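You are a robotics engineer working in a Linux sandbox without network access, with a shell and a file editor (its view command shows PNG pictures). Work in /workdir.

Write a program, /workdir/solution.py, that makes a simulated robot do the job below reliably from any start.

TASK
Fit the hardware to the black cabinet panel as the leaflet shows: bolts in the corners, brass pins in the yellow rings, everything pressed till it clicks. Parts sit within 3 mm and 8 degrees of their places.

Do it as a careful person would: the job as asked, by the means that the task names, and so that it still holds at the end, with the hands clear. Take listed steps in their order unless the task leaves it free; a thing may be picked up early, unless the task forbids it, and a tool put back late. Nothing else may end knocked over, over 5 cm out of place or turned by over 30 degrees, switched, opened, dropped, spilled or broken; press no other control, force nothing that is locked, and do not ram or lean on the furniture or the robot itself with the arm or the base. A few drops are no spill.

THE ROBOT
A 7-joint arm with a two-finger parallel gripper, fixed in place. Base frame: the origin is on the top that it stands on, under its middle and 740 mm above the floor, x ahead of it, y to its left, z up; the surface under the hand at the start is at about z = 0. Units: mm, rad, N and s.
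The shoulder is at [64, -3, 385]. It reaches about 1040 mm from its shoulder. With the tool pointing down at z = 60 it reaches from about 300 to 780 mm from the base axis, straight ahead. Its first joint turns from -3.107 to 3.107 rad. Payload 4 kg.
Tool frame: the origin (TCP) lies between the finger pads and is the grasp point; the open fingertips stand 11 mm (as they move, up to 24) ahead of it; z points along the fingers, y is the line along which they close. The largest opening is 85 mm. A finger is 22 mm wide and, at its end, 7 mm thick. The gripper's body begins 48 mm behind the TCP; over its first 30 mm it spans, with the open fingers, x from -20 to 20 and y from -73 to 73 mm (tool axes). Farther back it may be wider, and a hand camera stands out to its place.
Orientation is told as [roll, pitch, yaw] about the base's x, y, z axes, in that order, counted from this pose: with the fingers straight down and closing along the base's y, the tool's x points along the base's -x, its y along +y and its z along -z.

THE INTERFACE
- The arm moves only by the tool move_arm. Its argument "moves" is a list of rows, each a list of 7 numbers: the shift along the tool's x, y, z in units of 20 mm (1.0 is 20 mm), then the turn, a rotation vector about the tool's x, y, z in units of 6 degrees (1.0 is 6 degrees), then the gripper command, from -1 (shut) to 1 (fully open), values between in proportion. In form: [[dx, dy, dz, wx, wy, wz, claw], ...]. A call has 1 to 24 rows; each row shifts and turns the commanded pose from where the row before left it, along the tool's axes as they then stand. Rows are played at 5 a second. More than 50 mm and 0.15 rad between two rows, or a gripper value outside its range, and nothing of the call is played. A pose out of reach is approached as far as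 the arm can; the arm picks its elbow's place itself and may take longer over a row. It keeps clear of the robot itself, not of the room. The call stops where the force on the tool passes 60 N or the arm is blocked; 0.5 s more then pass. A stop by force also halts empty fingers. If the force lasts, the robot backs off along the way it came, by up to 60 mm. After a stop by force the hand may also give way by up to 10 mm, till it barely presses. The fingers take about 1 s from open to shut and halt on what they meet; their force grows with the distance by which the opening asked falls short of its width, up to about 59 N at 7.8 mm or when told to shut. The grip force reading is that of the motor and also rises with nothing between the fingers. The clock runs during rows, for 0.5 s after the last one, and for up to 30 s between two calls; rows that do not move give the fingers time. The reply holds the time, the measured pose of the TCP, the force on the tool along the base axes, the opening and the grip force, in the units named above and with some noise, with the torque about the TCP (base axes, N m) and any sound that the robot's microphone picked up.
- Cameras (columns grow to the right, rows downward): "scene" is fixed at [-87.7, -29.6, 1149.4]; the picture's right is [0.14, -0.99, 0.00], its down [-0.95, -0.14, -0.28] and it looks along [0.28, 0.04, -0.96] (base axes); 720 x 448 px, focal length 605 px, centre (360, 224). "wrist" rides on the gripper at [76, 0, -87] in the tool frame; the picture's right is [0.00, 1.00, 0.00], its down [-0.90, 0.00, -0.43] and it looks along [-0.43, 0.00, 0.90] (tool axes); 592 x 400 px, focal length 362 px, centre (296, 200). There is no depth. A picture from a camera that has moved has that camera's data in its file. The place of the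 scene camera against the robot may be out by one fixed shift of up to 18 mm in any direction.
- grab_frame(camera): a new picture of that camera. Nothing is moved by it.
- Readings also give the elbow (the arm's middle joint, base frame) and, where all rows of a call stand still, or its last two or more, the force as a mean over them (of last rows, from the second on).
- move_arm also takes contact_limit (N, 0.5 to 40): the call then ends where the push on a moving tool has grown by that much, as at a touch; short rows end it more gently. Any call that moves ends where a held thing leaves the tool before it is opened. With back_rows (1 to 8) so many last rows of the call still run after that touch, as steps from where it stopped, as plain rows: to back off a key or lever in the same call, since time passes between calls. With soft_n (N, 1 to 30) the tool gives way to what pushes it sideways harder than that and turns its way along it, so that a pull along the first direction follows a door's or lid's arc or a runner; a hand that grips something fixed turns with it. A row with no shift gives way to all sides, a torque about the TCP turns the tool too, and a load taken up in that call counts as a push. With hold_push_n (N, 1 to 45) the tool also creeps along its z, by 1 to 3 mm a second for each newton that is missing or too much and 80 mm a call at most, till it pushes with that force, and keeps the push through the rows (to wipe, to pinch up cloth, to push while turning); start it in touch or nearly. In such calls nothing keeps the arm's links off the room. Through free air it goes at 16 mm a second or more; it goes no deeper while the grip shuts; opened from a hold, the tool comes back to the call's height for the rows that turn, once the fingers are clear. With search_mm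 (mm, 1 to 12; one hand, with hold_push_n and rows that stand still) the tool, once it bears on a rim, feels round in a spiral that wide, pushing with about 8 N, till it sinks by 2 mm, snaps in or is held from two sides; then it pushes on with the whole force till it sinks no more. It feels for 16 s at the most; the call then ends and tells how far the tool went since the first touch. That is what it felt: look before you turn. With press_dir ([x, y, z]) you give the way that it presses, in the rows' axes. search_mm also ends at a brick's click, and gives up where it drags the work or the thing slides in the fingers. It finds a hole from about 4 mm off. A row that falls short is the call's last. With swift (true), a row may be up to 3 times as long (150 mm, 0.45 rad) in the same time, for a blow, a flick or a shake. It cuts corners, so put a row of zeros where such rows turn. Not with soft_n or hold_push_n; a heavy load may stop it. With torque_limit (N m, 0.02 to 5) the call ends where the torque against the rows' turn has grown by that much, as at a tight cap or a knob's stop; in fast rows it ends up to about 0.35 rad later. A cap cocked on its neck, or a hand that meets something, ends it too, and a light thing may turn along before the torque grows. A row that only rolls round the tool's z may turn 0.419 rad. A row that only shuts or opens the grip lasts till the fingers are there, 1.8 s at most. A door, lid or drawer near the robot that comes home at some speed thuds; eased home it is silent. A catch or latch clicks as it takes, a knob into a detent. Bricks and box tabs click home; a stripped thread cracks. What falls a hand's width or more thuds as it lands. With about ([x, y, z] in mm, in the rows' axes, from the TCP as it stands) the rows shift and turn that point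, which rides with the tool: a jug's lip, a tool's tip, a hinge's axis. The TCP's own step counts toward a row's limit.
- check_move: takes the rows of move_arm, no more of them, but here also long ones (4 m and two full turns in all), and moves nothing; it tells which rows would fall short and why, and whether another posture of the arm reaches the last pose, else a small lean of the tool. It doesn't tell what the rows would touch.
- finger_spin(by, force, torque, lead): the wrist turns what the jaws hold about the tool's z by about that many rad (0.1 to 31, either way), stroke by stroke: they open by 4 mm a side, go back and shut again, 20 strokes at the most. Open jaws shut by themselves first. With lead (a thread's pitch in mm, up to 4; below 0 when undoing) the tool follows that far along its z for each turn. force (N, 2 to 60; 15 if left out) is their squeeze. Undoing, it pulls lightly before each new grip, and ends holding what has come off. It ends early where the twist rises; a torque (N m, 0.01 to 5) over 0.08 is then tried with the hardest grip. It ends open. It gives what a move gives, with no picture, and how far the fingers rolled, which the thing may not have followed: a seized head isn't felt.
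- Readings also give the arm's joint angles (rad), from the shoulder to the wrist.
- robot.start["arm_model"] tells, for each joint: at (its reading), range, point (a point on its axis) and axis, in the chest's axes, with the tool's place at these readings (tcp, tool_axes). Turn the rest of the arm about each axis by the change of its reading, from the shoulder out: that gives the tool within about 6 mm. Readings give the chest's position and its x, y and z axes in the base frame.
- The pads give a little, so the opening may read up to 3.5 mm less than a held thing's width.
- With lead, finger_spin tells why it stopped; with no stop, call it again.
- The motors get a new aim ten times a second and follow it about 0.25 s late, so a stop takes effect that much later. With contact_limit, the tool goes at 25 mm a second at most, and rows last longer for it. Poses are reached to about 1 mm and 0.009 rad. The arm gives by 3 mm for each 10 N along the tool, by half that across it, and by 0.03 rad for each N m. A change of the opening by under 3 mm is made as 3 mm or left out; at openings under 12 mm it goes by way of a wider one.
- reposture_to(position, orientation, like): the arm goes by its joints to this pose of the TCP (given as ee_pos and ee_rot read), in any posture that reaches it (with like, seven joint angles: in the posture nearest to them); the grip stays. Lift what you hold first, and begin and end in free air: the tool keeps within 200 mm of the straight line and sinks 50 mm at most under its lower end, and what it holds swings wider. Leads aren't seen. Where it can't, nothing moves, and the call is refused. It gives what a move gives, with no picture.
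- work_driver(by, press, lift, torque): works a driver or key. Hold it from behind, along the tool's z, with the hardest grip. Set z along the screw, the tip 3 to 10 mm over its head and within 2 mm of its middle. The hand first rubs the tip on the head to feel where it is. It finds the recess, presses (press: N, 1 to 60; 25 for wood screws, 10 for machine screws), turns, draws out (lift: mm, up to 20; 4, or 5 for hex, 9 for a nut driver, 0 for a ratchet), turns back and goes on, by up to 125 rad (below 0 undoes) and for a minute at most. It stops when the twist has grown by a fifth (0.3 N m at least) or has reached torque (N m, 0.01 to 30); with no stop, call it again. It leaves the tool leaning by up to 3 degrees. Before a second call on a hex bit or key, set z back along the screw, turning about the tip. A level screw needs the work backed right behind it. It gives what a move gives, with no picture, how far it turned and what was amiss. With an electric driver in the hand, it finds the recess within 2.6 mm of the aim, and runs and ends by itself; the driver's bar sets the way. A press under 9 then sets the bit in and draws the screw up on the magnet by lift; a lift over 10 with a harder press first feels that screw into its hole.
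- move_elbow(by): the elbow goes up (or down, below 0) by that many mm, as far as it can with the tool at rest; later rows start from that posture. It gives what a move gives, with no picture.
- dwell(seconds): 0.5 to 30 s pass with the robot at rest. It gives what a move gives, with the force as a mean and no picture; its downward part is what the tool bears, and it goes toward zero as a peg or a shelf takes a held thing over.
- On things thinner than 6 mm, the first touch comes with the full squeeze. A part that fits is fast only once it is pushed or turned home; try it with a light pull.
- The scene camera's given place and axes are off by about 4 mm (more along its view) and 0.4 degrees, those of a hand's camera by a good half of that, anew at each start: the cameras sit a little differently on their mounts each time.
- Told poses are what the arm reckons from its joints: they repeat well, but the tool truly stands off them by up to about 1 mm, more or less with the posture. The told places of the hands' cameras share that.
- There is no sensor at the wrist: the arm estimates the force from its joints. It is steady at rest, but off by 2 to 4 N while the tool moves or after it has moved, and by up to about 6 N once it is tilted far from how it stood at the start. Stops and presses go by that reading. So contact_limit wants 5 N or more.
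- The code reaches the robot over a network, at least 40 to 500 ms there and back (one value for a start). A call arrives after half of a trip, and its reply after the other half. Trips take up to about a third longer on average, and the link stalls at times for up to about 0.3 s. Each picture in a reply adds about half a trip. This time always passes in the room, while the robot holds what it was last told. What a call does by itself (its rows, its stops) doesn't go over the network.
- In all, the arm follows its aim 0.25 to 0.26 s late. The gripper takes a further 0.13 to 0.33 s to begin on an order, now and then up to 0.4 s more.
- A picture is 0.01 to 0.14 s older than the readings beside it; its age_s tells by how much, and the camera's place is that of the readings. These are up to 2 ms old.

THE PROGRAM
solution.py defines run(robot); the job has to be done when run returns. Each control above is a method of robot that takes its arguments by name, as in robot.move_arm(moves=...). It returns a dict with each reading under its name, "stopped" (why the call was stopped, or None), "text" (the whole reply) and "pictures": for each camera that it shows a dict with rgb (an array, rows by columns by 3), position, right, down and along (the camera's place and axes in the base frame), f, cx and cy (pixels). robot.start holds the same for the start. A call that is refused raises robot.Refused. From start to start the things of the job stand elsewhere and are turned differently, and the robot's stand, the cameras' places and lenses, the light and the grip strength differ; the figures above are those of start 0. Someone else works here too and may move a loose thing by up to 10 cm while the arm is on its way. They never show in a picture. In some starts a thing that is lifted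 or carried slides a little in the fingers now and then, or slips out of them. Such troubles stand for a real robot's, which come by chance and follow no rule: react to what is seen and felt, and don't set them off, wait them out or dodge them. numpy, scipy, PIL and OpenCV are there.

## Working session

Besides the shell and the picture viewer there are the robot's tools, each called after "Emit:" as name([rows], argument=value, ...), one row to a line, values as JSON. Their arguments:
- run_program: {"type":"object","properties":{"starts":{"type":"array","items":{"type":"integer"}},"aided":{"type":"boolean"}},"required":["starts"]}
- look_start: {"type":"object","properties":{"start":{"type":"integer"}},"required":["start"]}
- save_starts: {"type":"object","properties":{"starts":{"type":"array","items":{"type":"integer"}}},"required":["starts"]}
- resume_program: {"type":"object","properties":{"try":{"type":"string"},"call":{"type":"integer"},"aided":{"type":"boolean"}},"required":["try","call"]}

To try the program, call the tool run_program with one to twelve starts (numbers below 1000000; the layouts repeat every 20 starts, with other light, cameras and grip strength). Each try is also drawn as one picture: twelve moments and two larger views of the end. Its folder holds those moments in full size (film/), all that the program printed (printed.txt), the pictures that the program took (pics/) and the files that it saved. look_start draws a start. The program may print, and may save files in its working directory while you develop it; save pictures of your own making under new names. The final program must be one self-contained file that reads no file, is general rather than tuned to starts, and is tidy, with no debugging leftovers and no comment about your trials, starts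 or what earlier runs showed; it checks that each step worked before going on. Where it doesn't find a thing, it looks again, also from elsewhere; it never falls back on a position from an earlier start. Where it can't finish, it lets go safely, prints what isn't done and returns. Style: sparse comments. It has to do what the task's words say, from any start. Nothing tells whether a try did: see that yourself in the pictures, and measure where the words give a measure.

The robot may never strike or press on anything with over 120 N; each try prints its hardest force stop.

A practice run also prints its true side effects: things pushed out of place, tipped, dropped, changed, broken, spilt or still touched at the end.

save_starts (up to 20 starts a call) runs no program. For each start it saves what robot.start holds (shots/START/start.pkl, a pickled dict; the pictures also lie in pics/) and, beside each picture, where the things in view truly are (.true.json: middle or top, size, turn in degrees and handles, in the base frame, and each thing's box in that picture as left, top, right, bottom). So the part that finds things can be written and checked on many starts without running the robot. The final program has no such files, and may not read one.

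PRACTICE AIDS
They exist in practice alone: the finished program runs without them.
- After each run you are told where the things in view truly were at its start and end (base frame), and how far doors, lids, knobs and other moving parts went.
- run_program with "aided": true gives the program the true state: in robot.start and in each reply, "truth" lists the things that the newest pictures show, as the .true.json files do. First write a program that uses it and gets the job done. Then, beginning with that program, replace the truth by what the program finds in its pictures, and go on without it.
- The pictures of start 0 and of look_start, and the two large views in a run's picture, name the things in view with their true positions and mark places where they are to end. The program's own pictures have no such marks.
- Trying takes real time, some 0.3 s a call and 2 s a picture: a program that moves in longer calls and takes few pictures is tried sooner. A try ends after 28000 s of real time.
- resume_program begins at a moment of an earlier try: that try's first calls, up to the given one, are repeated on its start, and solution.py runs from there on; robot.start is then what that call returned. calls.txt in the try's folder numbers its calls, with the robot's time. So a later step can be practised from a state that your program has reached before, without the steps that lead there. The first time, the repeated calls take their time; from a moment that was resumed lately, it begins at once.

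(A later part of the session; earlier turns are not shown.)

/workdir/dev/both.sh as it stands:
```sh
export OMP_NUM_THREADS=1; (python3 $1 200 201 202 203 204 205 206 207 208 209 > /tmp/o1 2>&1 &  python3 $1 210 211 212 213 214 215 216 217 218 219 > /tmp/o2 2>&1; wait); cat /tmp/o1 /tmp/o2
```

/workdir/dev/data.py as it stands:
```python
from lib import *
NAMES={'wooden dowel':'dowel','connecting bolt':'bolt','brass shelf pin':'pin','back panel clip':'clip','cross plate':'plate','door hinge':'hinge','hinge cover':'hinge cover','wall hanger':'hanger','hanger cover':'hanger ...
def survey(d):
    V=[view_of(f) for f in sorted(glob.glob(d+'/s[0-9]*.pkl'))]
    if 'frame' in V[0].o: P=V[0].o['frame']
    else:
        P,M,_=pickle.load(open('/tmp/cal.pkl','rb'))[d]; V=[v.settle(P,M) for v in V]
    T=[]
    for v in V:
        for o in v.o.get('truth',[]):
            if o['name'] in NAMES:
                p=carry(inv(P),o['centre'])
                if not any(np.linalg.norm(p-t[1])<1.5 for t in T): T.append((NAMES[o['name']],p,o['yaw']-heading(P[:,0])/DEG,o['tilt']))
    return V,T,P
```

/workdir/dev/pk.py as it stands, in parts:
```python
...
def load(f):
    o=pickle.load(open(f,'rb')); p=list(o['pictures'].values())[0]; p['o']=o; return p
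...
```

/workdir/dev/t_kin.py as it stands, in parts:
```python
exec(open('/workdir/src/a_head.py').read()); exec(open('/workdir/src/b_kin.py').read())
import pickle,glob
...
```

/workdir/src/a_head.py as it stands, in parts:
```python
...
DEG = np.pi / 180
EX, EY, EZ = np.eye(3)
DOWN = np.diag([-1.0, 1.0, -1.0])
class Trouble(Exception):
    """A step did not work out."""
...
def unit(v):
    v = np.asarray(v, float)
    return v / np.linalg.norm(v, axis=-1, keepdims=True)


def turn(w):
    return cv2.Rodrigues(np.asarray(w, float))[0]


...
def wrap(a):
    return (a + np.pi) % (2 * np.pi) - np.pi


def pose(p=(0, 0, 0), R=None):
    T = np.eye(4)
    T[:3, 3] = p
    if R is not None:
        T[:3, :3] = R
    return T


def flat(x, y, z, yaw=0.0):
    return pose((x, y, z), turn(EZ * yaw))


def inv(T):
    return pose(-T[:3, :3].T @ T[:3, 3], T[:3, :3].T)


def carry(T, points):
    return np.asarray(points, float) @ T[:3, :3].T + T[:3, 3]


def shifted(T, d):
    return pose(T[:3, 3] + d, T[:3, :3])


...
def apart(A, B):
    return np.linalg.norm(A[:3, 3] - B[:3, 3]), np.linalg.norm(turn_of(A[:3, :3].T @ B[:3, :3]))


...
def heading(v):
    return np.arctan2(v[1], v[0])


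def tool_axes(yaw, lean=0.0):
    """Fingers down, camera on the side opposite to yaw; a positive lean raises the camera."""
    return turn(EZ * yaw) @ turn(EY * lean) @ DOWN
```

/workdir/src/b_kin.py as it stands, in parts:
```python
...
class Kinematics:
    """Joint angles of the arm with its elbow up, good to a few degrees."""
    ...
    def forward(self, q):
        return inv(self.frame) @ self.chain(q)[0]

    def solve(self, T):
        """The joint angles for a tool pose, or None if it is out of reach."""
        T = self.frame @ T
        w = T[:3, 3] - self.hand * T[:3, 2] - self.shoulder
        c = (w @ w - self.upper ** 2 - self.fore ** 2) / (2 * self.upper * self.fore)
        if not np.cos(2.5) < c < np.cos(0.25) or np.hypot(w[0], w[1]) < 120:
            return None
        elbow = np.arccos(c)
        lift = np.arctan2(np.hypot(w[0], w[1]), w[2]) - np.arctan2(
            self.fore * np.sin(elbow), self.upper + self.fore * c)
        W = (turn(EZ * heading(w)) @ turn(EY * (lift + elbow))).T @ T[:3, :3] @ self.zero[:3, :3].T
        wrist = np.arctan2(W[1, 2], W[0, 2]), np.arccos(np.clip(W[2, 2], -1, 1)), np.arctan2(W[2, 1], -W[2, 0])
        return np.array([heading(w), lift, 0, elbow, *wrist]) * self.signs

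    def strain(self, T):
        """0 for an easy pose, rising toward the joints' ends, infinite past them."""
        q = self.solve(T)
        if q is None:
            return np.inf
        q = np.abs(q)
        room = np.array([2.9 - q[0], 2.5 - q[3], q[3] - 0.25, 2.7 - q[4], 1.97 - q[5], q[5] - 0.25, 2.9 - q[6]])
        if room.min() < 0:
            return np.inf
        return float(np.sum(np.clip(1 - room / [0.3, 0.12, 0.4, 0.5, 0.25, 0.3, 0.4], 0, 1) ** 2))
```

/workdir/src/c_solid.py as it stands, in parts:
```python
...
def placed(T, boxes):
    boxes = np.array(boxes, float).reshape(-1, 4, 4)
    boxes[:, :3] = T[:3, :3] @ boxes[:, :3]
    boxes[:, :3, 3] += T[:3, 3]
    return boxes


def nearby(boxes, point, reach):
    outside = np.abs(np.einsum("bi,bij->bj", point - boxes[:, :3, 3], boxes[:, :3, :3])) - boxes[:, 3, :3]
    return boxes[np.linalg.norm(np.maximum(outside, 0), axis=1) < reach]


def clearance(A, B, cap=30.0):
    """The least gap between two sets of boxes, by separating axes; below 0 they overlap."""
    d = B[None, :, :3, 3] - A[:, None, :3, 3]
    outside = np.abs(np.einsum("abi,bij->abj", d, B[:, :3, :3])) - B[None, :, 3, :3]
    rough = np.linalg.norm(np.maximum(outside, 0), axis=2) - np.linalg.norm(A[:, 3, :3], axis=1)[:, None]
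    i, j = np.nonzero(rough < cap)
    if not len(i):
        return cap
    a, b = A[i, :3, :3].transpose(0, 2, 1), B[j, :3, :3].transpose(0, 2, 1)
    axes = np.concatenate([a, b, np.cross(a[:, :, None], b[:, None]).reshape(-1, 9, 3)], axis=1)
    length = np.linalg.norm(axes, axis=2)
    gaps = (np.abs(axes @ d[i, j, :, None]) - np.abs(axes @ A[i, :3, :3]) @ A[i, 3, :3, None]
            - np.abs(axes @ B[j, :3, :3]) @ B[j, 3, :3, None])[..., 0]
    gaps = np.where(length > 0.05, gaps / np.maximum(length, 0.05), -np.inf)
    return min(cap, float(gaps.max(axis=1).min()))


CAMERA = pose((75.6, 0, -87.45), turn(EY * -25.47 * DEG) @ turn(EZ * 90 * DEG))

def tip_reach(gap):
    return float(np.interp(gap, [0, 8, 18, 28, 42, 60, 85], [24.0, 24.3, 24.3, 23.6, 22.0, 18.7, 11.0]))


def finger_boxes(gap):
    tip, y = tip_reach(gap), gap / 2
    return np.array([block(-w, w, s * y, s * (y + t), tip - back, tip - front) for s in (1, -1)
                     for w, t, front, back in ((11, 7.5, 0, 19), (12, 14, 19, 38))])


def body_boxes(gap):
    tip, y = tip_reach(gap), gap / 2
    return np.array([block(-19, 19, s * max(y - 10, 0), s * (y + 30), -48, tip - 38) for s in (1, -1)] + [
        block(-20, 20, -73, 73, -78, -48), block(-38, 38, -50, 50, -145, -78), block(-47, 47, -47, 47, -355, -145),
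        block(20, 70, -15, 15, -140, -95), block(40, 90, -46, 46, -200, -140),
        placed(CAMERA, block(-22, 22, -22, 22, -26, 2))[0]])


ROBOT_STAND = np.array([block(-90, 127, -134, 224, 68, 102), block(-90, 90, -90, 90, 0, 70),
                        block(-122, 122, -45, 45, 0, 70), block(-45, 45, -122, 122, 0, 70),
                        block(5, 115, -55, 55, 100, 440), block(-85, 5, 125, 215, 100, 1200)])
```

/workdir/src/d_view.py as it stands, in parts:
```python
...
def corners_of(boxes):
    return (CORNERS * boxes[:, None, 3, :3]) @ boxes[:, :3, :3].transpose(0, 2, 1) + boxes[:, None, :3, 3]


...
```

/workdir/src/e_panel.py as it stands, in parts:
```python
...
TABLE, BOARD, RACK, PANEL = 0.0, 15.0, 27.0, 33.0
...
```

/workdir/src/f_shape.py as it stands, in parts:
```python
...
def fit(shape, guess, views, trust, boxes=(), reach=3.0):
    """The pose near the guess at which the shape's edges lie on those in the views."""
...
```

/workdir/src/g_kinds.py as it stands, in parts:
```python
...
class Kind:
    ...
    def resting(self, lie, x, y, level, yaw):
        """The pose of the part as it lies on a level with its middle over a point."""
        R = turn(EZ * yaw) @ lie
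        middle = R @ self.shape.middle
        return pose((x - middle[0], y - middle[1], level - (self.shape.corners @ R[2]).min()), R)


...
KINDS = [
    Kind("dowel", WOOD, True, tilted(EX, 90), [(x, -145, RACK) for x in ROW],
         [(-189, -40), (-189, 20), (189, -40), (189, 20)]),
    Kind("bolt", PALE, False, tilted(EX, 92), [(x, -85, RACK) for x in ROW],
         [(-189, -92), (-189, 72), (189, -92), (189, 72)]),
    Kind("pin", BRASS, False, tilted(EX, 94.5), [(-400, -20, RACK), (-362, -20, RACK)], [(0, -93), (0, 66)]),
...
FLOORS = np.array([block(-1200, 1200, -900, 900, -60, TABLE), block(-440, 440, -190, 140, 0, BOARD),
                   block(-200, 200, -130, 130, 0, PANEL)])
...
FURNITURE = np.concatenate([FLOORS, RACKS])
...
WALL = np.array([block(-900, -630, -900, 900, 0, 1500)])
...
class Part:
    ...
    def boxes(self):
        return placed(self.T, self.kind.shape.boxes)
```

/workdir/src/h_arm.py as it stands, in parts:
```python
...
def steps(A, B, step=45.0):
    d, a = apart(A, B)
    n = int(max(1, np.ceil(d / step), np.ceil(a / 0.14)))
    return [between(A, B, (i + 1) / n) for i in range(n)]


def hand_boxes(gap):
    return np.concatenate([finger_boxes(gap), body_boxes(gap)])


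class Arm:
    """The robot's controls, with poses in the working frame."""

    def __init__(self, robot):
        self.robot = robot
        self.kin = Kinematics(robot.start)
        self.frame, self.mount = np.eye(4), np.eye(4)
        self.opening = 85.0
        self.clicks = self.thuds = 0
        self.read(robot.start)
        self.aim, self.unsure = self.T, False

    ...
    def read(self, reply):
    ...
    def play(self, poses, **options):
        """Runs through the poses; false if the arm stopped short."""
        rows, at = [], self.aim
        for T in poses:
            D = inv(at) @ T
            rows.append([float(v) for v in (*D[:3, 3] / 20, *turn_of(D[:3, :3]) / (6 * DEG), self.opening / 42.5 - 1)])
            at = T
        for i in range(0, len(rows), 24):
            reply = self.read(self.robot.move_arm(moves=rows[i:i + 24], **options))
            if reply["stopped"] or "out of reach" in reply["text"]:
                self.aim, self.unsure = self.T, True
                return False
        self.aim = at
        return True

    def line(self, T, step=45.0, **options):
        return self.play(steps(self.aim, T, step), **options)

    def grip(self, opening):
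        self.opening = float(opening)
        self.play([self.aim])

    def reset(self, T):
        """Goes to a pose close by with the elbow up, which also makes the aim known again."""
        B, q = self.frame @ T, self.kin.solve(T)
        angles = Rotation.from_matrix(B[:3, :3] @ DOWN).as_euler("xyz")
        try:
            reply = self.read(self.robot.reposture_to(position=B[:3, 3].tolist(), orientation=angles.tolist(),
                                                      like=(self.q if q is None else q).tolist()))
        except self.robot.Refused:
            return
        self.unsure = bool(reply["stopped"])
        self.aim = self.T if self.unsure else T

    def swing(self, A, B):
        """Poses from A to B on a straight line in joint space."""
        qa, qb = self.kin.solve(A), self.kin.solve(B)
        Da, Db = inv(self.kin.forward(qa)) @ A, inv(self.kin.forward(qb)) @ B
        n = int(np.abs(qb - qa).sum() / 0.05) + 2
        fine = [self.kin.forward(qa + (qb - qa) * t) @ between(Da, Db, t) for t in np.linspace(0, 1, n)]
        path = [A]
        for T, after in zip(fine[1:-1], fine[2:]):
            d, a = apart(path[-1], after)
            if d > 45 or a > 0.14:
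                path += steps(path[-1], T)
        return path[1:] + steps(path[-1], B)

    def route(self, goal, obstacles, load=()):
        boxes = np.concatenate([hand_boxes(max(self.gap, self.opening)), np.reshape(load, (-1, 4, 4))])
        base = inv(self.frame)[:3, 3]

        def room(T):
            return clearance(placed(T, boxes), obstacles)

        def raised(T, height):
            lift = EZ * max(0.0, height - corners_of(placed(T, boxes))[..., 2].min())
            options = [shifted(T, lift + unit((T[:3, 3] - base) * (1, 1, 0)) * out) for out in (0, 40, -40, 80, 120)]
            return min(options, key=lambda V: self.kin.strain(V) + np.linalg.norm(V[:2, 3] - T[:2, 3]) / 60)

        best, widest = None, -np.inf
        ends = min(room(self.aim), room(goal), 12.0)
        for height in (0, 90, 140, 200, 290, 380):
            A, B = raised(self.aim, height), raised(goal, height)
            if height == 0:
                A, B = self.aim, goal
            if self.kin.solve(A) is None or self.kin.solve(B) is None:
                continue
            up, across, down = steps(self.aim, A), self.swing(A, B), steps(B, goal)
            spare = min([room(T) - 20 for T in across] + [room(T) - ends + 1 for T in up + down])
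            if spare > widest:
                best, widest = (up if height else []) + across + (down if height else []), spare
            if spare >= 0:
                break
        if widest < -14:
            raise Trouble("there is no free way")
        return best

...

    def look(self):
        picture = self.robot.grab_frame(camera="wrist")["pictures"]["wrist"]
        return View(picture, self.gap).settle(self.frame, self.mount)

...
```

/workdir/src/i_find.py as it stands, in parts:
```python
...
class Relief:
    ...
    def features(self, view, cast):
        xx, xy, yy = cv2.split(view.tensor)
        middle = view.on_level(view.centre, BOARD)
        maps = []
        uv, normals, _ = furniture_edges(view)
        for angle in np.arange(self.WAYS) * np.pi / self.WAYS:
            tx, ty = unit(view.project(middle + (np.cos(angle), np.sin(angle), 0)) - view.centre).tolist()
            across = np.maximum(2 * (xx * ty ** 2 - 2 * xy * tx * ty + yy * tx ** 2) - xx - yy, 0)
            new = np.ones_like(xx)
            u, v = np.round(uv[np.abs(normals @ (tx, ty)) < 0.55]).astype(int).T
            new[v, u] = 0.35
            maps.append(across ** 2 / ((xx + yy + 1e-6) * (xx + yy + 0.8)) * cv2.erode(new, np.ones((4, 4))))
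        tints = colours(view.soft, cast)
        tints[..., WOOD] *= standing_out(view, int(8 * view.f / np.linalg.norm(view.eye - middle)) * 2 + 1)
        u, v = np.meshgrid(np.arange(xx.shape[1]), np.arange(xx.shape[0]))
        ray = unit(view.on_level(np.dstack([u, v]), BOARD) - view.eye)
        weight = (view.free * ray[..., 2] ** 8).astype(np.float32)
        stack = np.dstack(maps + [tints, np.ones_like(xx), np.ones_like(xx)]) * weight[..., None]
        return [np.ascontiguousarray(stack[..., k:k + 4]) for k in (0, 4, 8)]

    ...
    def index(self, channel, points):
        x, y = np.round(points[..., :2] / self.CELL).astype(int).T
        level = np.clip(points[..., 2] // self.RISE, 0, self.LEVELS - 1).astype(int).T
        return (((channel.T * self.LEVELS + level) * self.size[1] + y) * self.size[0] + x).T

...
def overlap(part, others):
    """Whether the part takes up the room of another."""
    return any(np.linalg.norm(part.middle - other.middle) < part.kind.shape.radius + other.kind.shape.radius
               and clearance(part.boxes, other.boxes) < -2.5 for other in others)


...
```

```bash
cd /workdir
python3 - <<'E'
def sub(f,a,b):
    s=open(f).read(); assert s.count(a)==1,(f,a,s.count(a)); open(f,'w').write(s.replace(a,b))
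s=open('src/c_solid.py').read()
i=s.index('def clearance'); j=s.index('CAMERA =')
s=s[:i]+'''def clearances(A, B, shifts, cap):
    """The least gap between two sets of boxes for each shift of the first; below 0 they overlap."""
    d = B[None, :, :3, 3] - A[:, None, :3, 3]
    outside = np.abs(np.einsum("abi,bij->abj", d, B[:, :3, :3])) - B[None, :, 3, :3]
    rough = np.linalg.norm(np.maximum(outside, 0), axis=2) - np.linalg.norm(A[:, 3, :3], axis=1)[:, None]
    i, j = np.nonzero(rough < cap + np.linalg.norm(shifts, axis=1).max())
    if not len(i):
        return np.full(len(shifts), float(cap))
    a, b = A[i, :3, :3].transpose(0, 2, 1), B[j, :3, :3].transpose(0, 2, 1)
    axes = np.concatenate([a, b, np.cross(a[:, :, None], b[:, None]).reshape(-1, 9, 3)], axis=1)
    length = np.linalg.norm(axes, axis=2, keepdims=True)
    axes = np.where(length > 0.05, axes / np.maximum(length, 0.05), a[:, :1])
    sizes = np.abs(axes @ A[i, :3, :3]) @ A[i, 3, :3, None] + np.abs(axes @ B[j, :3, :3]) @ B[j, 3, :3, None]
    gaps = np.abs(axes @ d[i, j, :, None] - axes @ shifts.T) - sizes
    return np.minimum(gaps.max(axis=1).min(axis=0), cap)


def clearance(A, B, cap=30.0):
    return float(clearances(A, B, np.zeros((1, 3)), cap)[0])


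'''+s[j:]
open('src/c_solid.py','w').write(s.rstrip()+'\n')
sub('src/i_find.py','''        maps = []
''','''        scale = view.f / np.linalg.norm(view.eye - middle)
        maps = []
''')
sub('src/i_find.py','''int(8 * view.f / np.linalg.norm(view.eye - middle)) * 2 + 1)''','''int(8 * scale) * 2 + 1)
        if scale > 1.7:
            maps = [cv2.dilate(layer, cv2.getStructuringElement(cv2.MORPH_CROSS, (3, 3))) for layer in maps]''')
sub('src/h_arm.py','''    def grip(self''','''    def glide(self, T, **options):
        """Moves on to a pose, making up for how far the arm now stands off its aim."""
        return self.line(T @ inv(self.T) @ self.aim, **options)

    def grip(self''')
E
cat > src/k_grasp.py <<'E'


# ---------------------------------------------------------------- choosing grasps

class Hold:
    """Two opposite faces of a part: the axis across them, their distance, and points on them."""

    def __init__(self, axis, width, across, heights):
        self.axis, self.width = axis, width
        side = np.abs(np.cross(axis, EZ))
        step = 0.5 if across[0] == across[1] else 1.5
        self.points = np.array([side * u + EZ * z for u, z in itertools.product(
            *(np.linspace(a, b, int((b - a) / step) + 1) for a, b in (across, heights)))])


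HOLDS = {
    "dowel": [Hold(EX, 7.8, (0, 0), (-10.8, 16.8))],
    "bolt": [Hold(EX, 7.8, (0, 0), (1.6, 25.7))],
    "pin": [Hold(EX, 7.8, (0, 0), (1.3, 13))],
    "clip": [Hold(EY, 14, (-14, 14), (0, 16.2)), Hold(EX, 28, (-7, 7), (0, 16.2))],
    "plate": [Hold(EX, 12, (-20, 20), (0, 9)), Hold(EY, 40, (-6, 6), (0, 9))],
    "hinge": [Hold(EX, 18, (-23.4, 25.8), (4, 18))],
    "hinge cover": [Hold(EX, 17.4, (-16.8, 16.8), (18, 26.4)), Hold(EY, 33.6, (-8.7, 8.7), (18, 26.4))],
    "hanger": [Hold(EX, 36, (-26, 26), (0, 16.5)), Hold(EY, 52, (-18, 18), (0, 16.5))],
    "hanger cover": [Hold(EX, 41.6, (-28.8, 28.8), (1, 20.5)), Hold(EY, 57.6, (-20.8, 20.8), (1, 20.5))],
}
STARTED = {"dowel": 5.0, "pin": 4.0}


class Grasp:
    """A way to take a part: its pose, the tool's pose in its frame, and how wide the fingers open."""

    def __init__(self, cost, T, G, width, opening):
        self.cost, self.T, self.G, self.width, self.opening = cost, T, G, width, opening
        self.entry = None

    @property
    def tool(self):
        return self.T @ self.G


def same_poses(kind, T):
    """The poses that look like T and lend themselves to a grasp across the part's x axis."""
    if not kind.round:
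        return [T]
    poses = []
    for end in (1, -1) if kind.twin else (1,):
        z, middle = T[:3, 2] * end, carry(T, kind.shape.middle)
        level = heading(z) + np.pi / 2 if abs(z[2]) < 0.999 else 0.0
        for yaw in level + np.arange(12) * np.pi / 12:
            x = np.array([np.cos(yaw), np.sin(yaw), 0])
            if abs(x @ z) < 0.2 and z[2] > -0.7 and (z[2] > 0.9 or yaw == level):
                R = np.column_stack([unit(x - z * (x @ z)), unit(np.cross(z, x)), z])
                poses.append(pose(middle - R @ kind.shape.middle, R))
    return poses


def lowest(T, boxes):
    return corners_of(placed(T, boxes))[..., 2].min()


def pad_places(hold, R):
    """Places of the tool with these axes in a part's frame, and how poorly each holds the part."""
    across, along = hold.points @ R[:, 0], hold.points @ R[:, 2]
    a, b = (grid.ravel() for grid in np.meshgrid(
        across.mean() + np.arange(-21, 21.1, 1.5), np.arange(along.min() + 3, along.max() + 4, 0.7)))
    touch = (np.abs(across - a[:, None]) < 10.5) & (b[:, None] - along > 0.5) & (b[:, None] - along < 28)
    count = touch.sum(axis=1) + 1e-9
    centre = touch @ hold.points / count[:, None]
    spread = np.sqrt(np.maximum(touch @ np.sum(hold.points ** 2, axis=1) / count - np.sum(centre ** 2, axis=1), 1e-3))
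    depth = np.max(np.where(touch, b[:, None] - along, 0), axis=1)
    cost = (5 / spread + 2 / (depth + 0.1) + np.linalg.norm(centre[:, :2], axis=1) / 8
            + np.abs(centre @ R[:, 0] - a) / 40)
    return np.outer(a, R[:, 0]) + np.outer(b - tip_reach(hold.width), R[:, 2]), cost


def grasps(kind, T, obstacles, rest):
    """The ways to take a part at T that also keep the hand off the panel with the part at rest, best first."""
    found = []
    obstacles = nearby(obstacles, T[:3, 3], 450)
    for T, hold in itertools.product(same_poses(kind, T), HOLDS[kind.name]):
        if abs(T[2, :3] @ hold.axis) > 0.62 or abs(rest[2, :3] @ hold.axis) > 0.62:
            continue
        own = kind.shape.boxes[kind.shape.boxes[:, 3, :3] @ hold.axis + np.abs(kind.shape.boxes[:, :3, 3] @ hold.axis)
                               > hold.width / 2 + 0.15]
        for pitch, side in itertools.product(np.arange(-180, 180, 10) * DEG, (1, -1)):
            z = turn(hold.axis * pitch) @ -EZ
            R = np.column_stack([np.cross(side * hold.axis, z), side * hold.axis, z])
            leans = np.arccos(np.clip([-T[2, :3] @ z, -rest[2, :3] @ z], -1, 1))
            if leans.max() > 73 * DEG or leans.sum() > np.arccos(np.clip(T[2, :3] @ rest[2, :3], -1, 1)) + 65 * DEG:
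                continue
            places, cost = pad_places(hold, R)
            tips, body = finger_boxes(hold.width), body_boxes(hold.width + 9)
            heights = places @ rest[2, :3] - PANEL
            keep = ((heights + lowest(rest @ pose(R=R), tips) > 0.8) & (heights + lowest(rest @ pose(R=R), body) > 6)
                    & (cost < 6))
            if not keep.any():
                continue
            middle = places[keep].mean(axis=0)
            G, shifts, cost = pose(middle, R), places[keep] - middle, cost[keep] + 0.4 * leans[0] + leans[1]
            tool, moves = T @ G, shifts @ T[:3, :3].T
            spare = clearances(placed(tool, body), obstacles, moves, 20)
            cost = cost + np.where(spare > 5, 3 / np.maximum(spare, 5), np.inf)
            best = None
            for extra, penalty in ((9, 0), (5, 0.5)):
                fingers = np.concatenate([tips, finger_boxes(hold.width + extra)])
                spare = np.minimum(clearances(placed(tool, fingers), obstacles, moves, 3),
                                   clearances(placed(G, fingers), own, shifts, 3))
                total = cost + penalty + np.where(spare > 0.8, 0.5 / np.maximum(spare, 0.8), np.inf)
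                k = np.argmin(total)
                if total[k] < (best.cost if best else np.inf):
                    best = Grasp(total[k], T, shifted(G, shifts[k]), hold.width, hold.width + extra)
            if best:
                found.append(best)
    return sorted(found, key=lambda grasp: grasp.cost)


class Planner:
    """Finds grasps that the arm can reach both where a part lies and where it has to go."""

    def __init__(self, kin, obstacles):
        self.kin, self.obstacles = kin, obstacles

    def pose_cost(self, tool, opening):
        strain = self.kin.strain(tool)
        if not np.isfinite(strain):
            return np.inf
        body = clearance(placed(tool, body_boxes(opening)), self.obstacles, 20)
        if body < 5 or clearance(placed(tool, finger_boxes(opening)), self.obstacles, 3) < 0.5:
            return np.inf
        return 1.5 * strain + 3 / body

    def free(self, tool, shift, boxes, least=0.5):
        """Whether the tool with these boxes can make a straight move."""
        moves = np.outer(np.linspace(0.15, 1, 7), shift)
        return (np.isfinite(self.kin.strain(shifted(tool, shift)))
                and clearances(placed(tool, boxes), self.obstacles, moves, 3).min() > least)

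    def way_out(self, tool, opening, length=30):
        """A straight way for the open hand to or from a pose, or None."""
        for way in (-tool[:3, 2], unit(EZ - tool[:3, 2]), EZ):
            if way[2] > 0.55 and self.free(tool, way * length, hand_boxes(opening)):
                return way * length
        return None

    def pick_cost(self, grasp):
        strain = self.kin.strain(grasp.tool)
        if np.isfinite(strain) and self.free(grasp.tool, EZ * 25, hand_boxes(grasp.width)):
            grasp.entry = self.way_out(grasp.tool, grasp.opening)
        return np.inf if grasp.entry is None else grasp.cost + 1.5 * strain

    def seat(self, kind, place, G, width):
        """The cost and the pose of the easiest way round to put a part, held so, on its place."""
        count = 24 if kind.round else 2 if kind.twin else 1
        seats = [place @ flat(0, 0, 0, k * 2 * np.pi / count) for k in range(count)]
        lift = EZ * STARTED.get(kind.name, 0)
        costs = [self.pose_cost(shifted(T @ G, lift), width + 7) + 0.5 * self.kin.strain(shifted(T @ G, EZ * 40))
                 for T in seats]
        return min(costs), seats[int(np.argmin(costs))]

    def direct(self, kind, T, place):
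        """The cost and the grasp for taking a part straight to its place; no grasp if there is none."""
        best = np.inf, None
        for grasp in grasps(kind, T, self.obstacles, shifted(place, EZ * STARTED.get(kind.name, 0))):
            if grasp.cost < best[0]:
                cost = self.pick_cost(grasp)
                cost += self.seat(kind, place, grasp.G, grasp.width)[0] if cost < best[0] else 0
                best = min(best, (cost, grasp), key=lambda option: option[0])
        return best

    def staged(self, kind, T, place):
        """The cost, the grasp and the pose on the panel from which a part is easier to fit."""
        best = np.inf, None, None
        for lie in kind.lies:
            rest = kind.resting(lie, 0, 0, PANEL, 0)
            firsts = [(self.pick_cost(grasp), grasp) for grasp in grasps(kind, T, self.obstacles, rest)[:24]]
            firsts = sorted((first for first in firsts if np.isfinite(first[0])), key=lambda first: first[0])[:4]
            if not firsts:
                continue
            seconds = [(grasp.cost + self.seat(kind, place, grasp.G, grasp.width)[0], grasp)
                       for grasp in grasps(kind, rest, FLOORS, shifted(place, EZ * STARTED.get(kind.name, 0)))[:10]]
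            seconds = sorted((second for second in seconds if np.isfinite(second[0])), key=lambda second: second[0])[:3]
            for x, y, yaw in itertools.product((0, -70, 70), (-15, 20), np.arange(12) * np.pi / 6):
                spot = flat(x, y, 0, yaw)
                if clearance(placed(shifted(spot @ rest, EZ * 30), kind.shape.boxes), self.obstacles) < 20:
                    continue
                then = min([cost + self.pose_cost(spot @ grasp.tool, grasp.opening) for cost, grasp in seconds]
                           + [9 - 2 * lie[2, 2]])
                for cost, grasp in firsts:
                    if then + 0.3 * cost < best[0]:
                        cost = then + 0.3 * (cost + self.pose_cost(spot @ rest @ grasp.G, grasp.width + 7))
                        best = min(best, (cost, grasp, spot @ rest), key=lambda option: option[0])
        return best
E
cat > dev/t_plan.py <<'E'
from data import *
K={k.name:k for k in KINDS}
st=pickle.load(open(sorted(glob.glob('/workdir/shots/*/start.pkl'))[0],'rb'))
def scene(d):
    d=glob.glob('/workdir/runs/01[89]_start'+d)[0]; F=pickle.load(open(d+'/found.pk','rb')); P,leaf=F[-2][1],F[-1][1]
    parts=[Part(K[n],T,s) for n,T,s in F[:-2]]; kin=Kinematics(st); kin.frame=P
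    return parts,kin,np.concatenate([FURNITURE,WALL,leaf,placed(inv(P),ROBOT_STAND)])
lean=lambda T:int(round(np.arccos(-T[2,2])/DEG))*(1 if T[2,0]>-0.01 else -1)
if __name__=='__main__':
  for d in sys.argv[1:]:
    parts,kin,fixed=scene(d); t=time.time(); line=d
    for kind in KINDS:
        line+=' '+kind.name[:2]+kind.name[6:8].strip()+':'
        for part,place in zip([p for p in parts if p.kind is kind],kind.places):
            pl=Planner(kin,np.concatenate([fixed]+[p.boxes for p in parts if p is not part]))
            c,g=pl.direct(kind,part.T,place)
            line+=' %.1f'%c
            if g is not None:
                a,b=lean(g.tool),lean(pl.seat(kind,place,g.G,g.width)[1]@g.G)
                if abs(a)>6 or b: line+='(%d,%d)'%(a,b)
            if c>4.5:
                c,g,T=pl.staged(kind,part.T,place); line+='>%.1f'%c
            part.T=place
    print(line,'%.0fs'%(time.time()-t),flush=True)
E
python3 dev/t_plan.py 200 201 208
```

```text
200 do: 2.4(-10,-10) 7.7(-30,60)>7.5 6.7(-30,60)>6.7 4.6(-20,70)>inf bo: 2.1(-21,-20) 1.7(-10,-10) 2.3(-29,-30) 1.7(-11,-10) pi: inf>7.1 inf>6.9 cl: 1.7(-10,-10) inf>5.4 pl: 3.0(-30,-30) 6.2(-19,-50)>6.8 hi: 3.1(-35,-30) inf>3.9 hico: 2.6(-21,-20) 3.5(-30,-30) ha: 2.7(-20,-20) hac: 1.9(-11,-10) 7s
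201 do: 2.3(-11,-10) 2.4(-11,-10) 6.6(-30,60)>inf inf>6.7 bo: 1.9(-10,-10) 1.7(-10,-10) 2.3(-30,-30) 1.7(-11,-10) pi: inf>7.1 inf>inf cl: 1.7(-11,-10) inf>4.6 pl: 3.0(-30,-30) 4.6(29,-30)>6.2 hi: 3.8(-25,-20) 2.2(-24,-30) hico: 2.5(-20,-20) 3.1(-20,-20) ha: 1.9(-10,-10) hac: 1.8(-11,-10) 7s
208 do: 2.9(-30,-30) 2.9(-29,-30) 6.7(-30,60)>inf inf>6.6 bo: 2.4(-31,-30) 2.1(-21,-20) 2.0(-20,-20) 2.2(-21,-20) pi: inf>7.1 5.3(-31,-10)>inf cl: inf>3.2 inf>6.5 pl: 4.5(-30,-30)>6.4 inf>5.0 hi: 6.5(-35,-30)>5.0 3.6(-15,-20) hico: 3.2(-30,-30) 2.8(-20,-20) ha: 2.1(28,-10) hac: 1.8(-11,-10) 7s
```

```bash
cd /workdir; cat > /tmp/t.py <<'E'
import sys; sys.path.insert(0,'/workdir/dev')
from t_plan import *
parts,kin,fixed=scene('200')
def show1(name,i,n=8):
    kind=K[name]; part=[p for p in parts if p.kind is kind][i]; place=kind.places[i]
    pl=Planner(kin,np.concatenate([fixed]+[p.boxes for p in parts if p is not part]))
    print(name,part.middle)
    for g in grasps(kind,part.T,pl.obstacles,shifted(place,EZ*STARTED.get(name,0)))[:n]:
        c,T=pl.seat(kind,place,g.G,g.width)
        print('  %.2f'%g.cost,lean(g.tool),lean(T@g.G),g.width,g.opening,'tip',carry(g.G,EZ*tip_reach(g.width)),'pick %.2f seat %.2f'%(pl.pick_cost(g),c),kin.solve(g.tool))
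show1('hanger cover',0,5); show1('dowel',3,5); show1('plate',0,5)
E
python3 /tmp/t.py
```

```text
hanger cover [-279.81   76.12   25.79]
  1.11 -1 0 57.6 66.6 tip [0.  0.  3.5] pick 1.13 seat inf [ 0.79  0.97 -0.    1.67  0.    0.52  0.77]
  1.11 1 0 57.6 66.6 tip [0.  0.  3.5] pick 1.13 seat inf [ 0.79  0.97 -0.    1.67  0.    0.52 -2.37]
  1.12 -1 0 41.6 50.6 tip [0.  0.  4.2] pick 1.13 seat inf [ 0.79  0.96 -0.    1.67  0.    0.52 -0.8 ]
  1.12 1 0 41.6 50.6 tip [0.  0.  4.2] pick 1.13 seat inf [ 0.79  0.96 -0.    1.67  0.    0.52  2.35]
  1.43 9 10 41.6 50.6 tip [0.   2.38 5.89] pick 2.19 seat inf [ 0.88  0.93 -0.    1.81  0.42  0.34 -1.27]
dowel [-439.03  -21.83   18.91]
  4.15 -20 70 7.8 16.8 tip [ 0.   -1.24  7.34] pick 4.15 seat 0.46 [ 1.26  1.24 -0.    0.99  0.25  1.19  0.61]
plate [ 279.96 -145.88   27.3 ]
  1.70 0 0 40 49 tip [0.  0.  1.1] pick inf seat inf None
  1.70 0 0 40 49 tip [0.  0.  1.1] pick inf seat inf None
  1.86 0 0 12 21 tip [0.  0.  5.3] pick inf seat inf None
  1.86 0 0 12 21 tip [0.  0.  5.3] pick inf seat inf None
  2.03 -10 -10 40 49 tip [0.3 0.  2.8] pick inf seat inf None
```

```bash
cd /workdir; cat > /tmp/t.py <<'E'
import sys; sys.path.insert(0,'/workdir/dev')
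from t_plan import *
print(st['arm_model']['range']); kin=Kinematics(st); print(kin.shoulder,kin.upper,kin.fore,kin.hand,kin.signs)
for x,y in [(237,0),(237,100),(237,200),(280,0),(330,0),(396,0),(450,0),(185,-210),(238,259),(140,-300)]:
  for z in (60,120):
    print(x,y,z,kin.solve(pose((x,y,z),tool_axes(np.pi/2))),end='   ')
  print()
E
python3 /tmp/t.py; grep -n "check_move" -r dev | head -5
```

```text
[[-3.05433, 3.05433], [-2.19911, 2.19911], [-3.05433, 3.05433], [0.03491, 2.53073], [-3.05433, 3.05433], [-2.04204, 2.04204], [-3.05433, 3.05433]]
[ 60.    0.  384.8] 420.8332109835639 314.3593213499007 309.4999941636463 [ 1.  1. -1.  1. -1.  1. -1.]
237 0 60 None   237 0 120 None   
237 100 60 None   237 100 120 None   
237 200 60 [ 0.85  0.79 -0.    2.45  3.14  0.1   0.72]   237 200 120 [ 0.85  0.56 -0.    2.44  0.    0.14 -2.42]   
280 0 60 None   280 0 120 None   
330 0 60 [ 0.    0.78 -0.    2.44  3.14  0.09  1.57]   330 0 120 [ 0.    0.56 -0.    2.43  0.    0.14 -1.57]   
396 0 60 [ 0.    0.79 -0.    2.23  0.    0.12 -1.57]   396 0 120 [ 0.    0.61 -0.    2.23  0.    0.3  -1.57]   
450 0 60 [ 0.    0.82 -0.    2.06  0.    0.27 -1.57]   450 0 120 [ 0.    0.67 -0.    2.05  0.    0.43 -1.57]   
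185 -210 60 None   185 -210 120 None   
238 259 60 [ 0.97  0.78 -0.    2.3   0.    0.06 -2.54]   238 259 120 [ 0.97  0.59 -0.    2.29  0.    0.25 -2.54]   
140 -300 60 [-1.31  0.78 -0.    2.32  0.    0.04 -0.26]   140 -300 120 [-1.31  0.59 -0.    2.31  0.    0.25 -0.26]   
```

```bash
cd /workdir; python3 - <<'E'
def sub(f,a,b):
    s=open(f).read(); assert s.count(a)==1,(f,a,s.count(a)); open(f,'w').write(s.replace(a,b))
sub('src/b_kin.py','''        wrist = np.arctan2(W[1, 2], W[0, 2]), np.arccos(np.clip(W[2, 2], -1, 1)), np.arctan2(W[2, 1], -W[2, 0])
        return np.array([heading(w), lift, 0, elbow, *wrist]) * self.signs
''','''        twist, bend = np.arctan2(W[1, 2], W[0, 2]), np.arccos(np.clip(W[2, 2], -1, 1))
        roll = np.arctan2(W[1, 0] - W[0, 1], W[0, 0] + W[1, 1])
        if abs(twist) > (2.1 if bend > 0.35 else np.pi / 2):
            twist, bend = wrap(twist + np.pi), -bend
        twist *= min(1.0, abs(bend) / 0.15)
        return np.array([heading(w), lift, 0, elbow, twist, bend, wrap(roll - twist)]) * self.signs
''')
sub('src/b_kin.py','''        room = np.array([2.9 - q[0], 2.5 - q[3], q[3] - 0.25, 2.7 - q[4], 1.97 - q[5], q[5] - 0.25, 2.9 - q[6]])
        if room.min() < 0:
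            return np.inf
        return float(np.sum(np.clip(1 - room / [0.3, 0.12, 0.4, 0.5, 0.25, 0.3, 0.4], 0, 1) ** 2))
''','''        room = np.array([2.9 - q[0], 2.5 - q[3], q[3] - 0.25, 1.97 - q[5], 2.9 - q[6]])
        if room.min() < 0:
            return np.inf
        return float(np.sum(np.clip(1 - room / [0.3, 0.08, 0.4, 0.25, 0.4], 0, 1) ** 2) + 0.1 * q[4] ** 2)
''')
s=open('src/h_arm.py').read()
i=s.index('    def reset('); j=s.index('    def swing(')
s=s[:i]+'''    def reposture(self, T):
        """Goes by the joints to a pose in free air, with the elbow up."""
        B, q = self.frame @ T, self.kin.solve(T)
        angles = Rotation.from_matrix(B[:3, :3] @ DOWN).as_euler("xyz")
        try:
            reply = self.read(self.robot.reposture_to(position=B[:3, 3].tolist(), orientation=angles.tolist(),
                                                      like=(self.q if q is None else q).tolist()))
        except self.robot.Refused:
            return
        self.aim = self.T if reply["stopped"] else T

    def in_posture(self):
        """Whether the joints stand about as they are reckoned to."""
        q = self.kin.solve(self.aim)
        if q is None or abs(self.q[2]) > 0.4 or abs(self.q[6]) > 2.98:
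            return False
        roll = (self.q - q)[[4, 6]] @ self.kin.signs[[4, 6]]
        return abs(self.q[4] - q[4]) < 1.5 and abs(roll) < 1.5

'''+s[j:]
i=s.index('    def route('); j=s.index('    def look(')
s=s[:i]+'''    def raised(self, T, boxes, height):
        """An easy pose over T at which the boxes clear a height."""
        lift = EZ * max(0.0, height - lowest(T, boxes))
        outward = unit((T[:3, 3] - inv(self.frame)[:3, 3]) * (1, 1, 0))
        options = [shifted(T, lift + outward * out) for out in (0, 40, -40, 80, 120)]
        return min(options, key=lambda V: self.kin.strain(V) + np.linalg.norm(V[:2, 3] - T[:2, 3]) / 60)

    def route(self, goal, obstacles, boxes):
        def room(T):
            return clearance(placed(T, boxes), obstacles)

        best, widest = None, -np.inf
        ends = min(room(self.aim), room(goal), 12.0)
        for height in (0, 90, 140, 200, 290, 380):
            A, B = (self.raised(T, boxes, height) if height else T for T in (self.aim, goal))
            if self.kin.solve(A) is None or self.kin.solve(B) is None:
                continue
            up, across, down = steps(self.aim, A), self.swing(A, B), steps(B, goal)
            wanted = min(20, ends + 0.15 * apart(A, B)[0] + 20 * apart(A, B)[1])
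            spare = min([room(T) - wanted + 1 for T in across] + [room(T) - ends + 1 for T in up + down])
            if spare > widest:
                best, widest = (up if height else []) + across + (down if height else []), spare
            if spare >= 0:
                break
        if widest < -min(14, ends + 2):
            raise Trouble("there is no free way")
        return best

    def travel(self, goal, obstacles, load=()):
        """Takes the hand, with the boxes of its load, to a pose by a free way."""
        boxes = np.concatenate([hand_boxes(max(self.gap, self.opening)), np.reshape(load, (-1, 4, 4))])
        sorted_out = False
        for _ in range(4):
            if self.kin.solve(self.aim) is None:
                self.line(self.raised(self.aim, boxes, lowest(self.aim, boxes) + 20))
            arrived = self.play(self.route(goal, obstacles, boxes))
            d, a = apart(self.T, goal)
            if arrived and d < 2.5 and a < 0.025 and (sorted_out or self.in_posture()):
                return
            self.aim = self.T
            if not self.in_posture():
                self.line(self.raised(self.T, boxes, 130))
                self.reposture(self.aim)
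                sorted_out = True
        raise Trouble("the arm did not arrive")

'''+s[j:]
s=s.replace("self.aim, self.unsure = self.T, False","self.aim = self.T").replace("self.aim, self.unsure = self.T, True","self.aim = self.T")
s=s.replace('''

class Arm:''','''

def lowest(T, boxes):
    return corners_of(placed(T, boxes))[..., 2].min()


class Arm:''')
open('src/h_arm.py','w').write(s)
sub('src/k_grasp.py','''def lowest(T, boxes):
    return corners_of(placed(T, boxes))[..., 2].min()


''','')
E
cat > /tmp/t.py <<'E'
import sys; sys.path.insert(0,'/workdir/dev')
from t_plan import *
kin=Kinematics(st); r=np.random.default_rng(0); e=[]
for i in range(300):
    T=pose((r.uniform(250,600),r.uniform(-400,400),80),tool_axes(r.uniform(-3,3),r.uniform(-1,1))); q=kin.solve(T)
    if q is not None: e.append((*apart(kin.forward(q),T),q[5]))
e=np.array(e); print(np.percentile(e[abs(e[:,2])>0.15,:2],[50,100],axis=0),e[:,:2].max(0))
E
python3 /tmp/t.py; python3 dev/t_plan.py 200 201 208 202
```

```text
[[1.36 0.  ]
 [1.47 0.  ]] [12.38  0.04]
200 do: 1.9 8.3(-30,60)>6.7 7.0(-30,60)>6.5 5.1(-20,70)>6.5 bo: 1.4 1.4 1.8(-10,-10) 1.4 pi: inf>7.0 inf>6.9 cl: 1.3 inf>2.7 pl: 2.3(-10,-10) 4.4(1,-30) hi: inf>2.6 inf>2.6 hico: 2.1(-9,-10) 2.9(-20,-20) ha: 1.7 hac: 1.5 6s
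201 do: 1.9 1.9 7.0(-30,60)>6.5 inf>6.5 bo: 1.4 1.4 1.7(-11,-10) 1.4 pi: inf>6.9 inf>inf cl: 1.3 inf>2.8 pl: 2.3(-10,-10) 4.4(33,-20) hi: 3.0 2.3(-24,-30) hico: 1.7 2.6(-20,-20) ha: 1.6 hac: 1.5 6s
208 do: 2.6(-20,-20) 2.6(-19,-20) 7.8(-30,60)>6.6 inf>6.6 bo: 2.1(-21,-20) 1.4 1.4 1.7(-11,-10) pi: inf>7.0 5.1(1,-20)>inf cl: inf>2.8 inf>8.9 pl: 3.7(-20,-20) inf>3.3 hi: 5.4(-25,-20)>3.4 1.4 hico: 2.5(-20,-20) 1.8 ha: 1.8(-30,0) hac: 1.5 7s
202 do: 1.8 1.9 inf>inf inf>6.9 bo: 1.5 1.4 1.7(-11,-10) 1.4 pi: inf>inf inf>8.5 cl: 1.3 inf>9.7 pl: 2.8(-21,-20) 4.2(33,-20) hi: 2.7(-15,-10) inf>2.6 hico: 2.2(-10,-10) 2.5(-20,-20) ha: 1.7 hac: 1.5 6s
```

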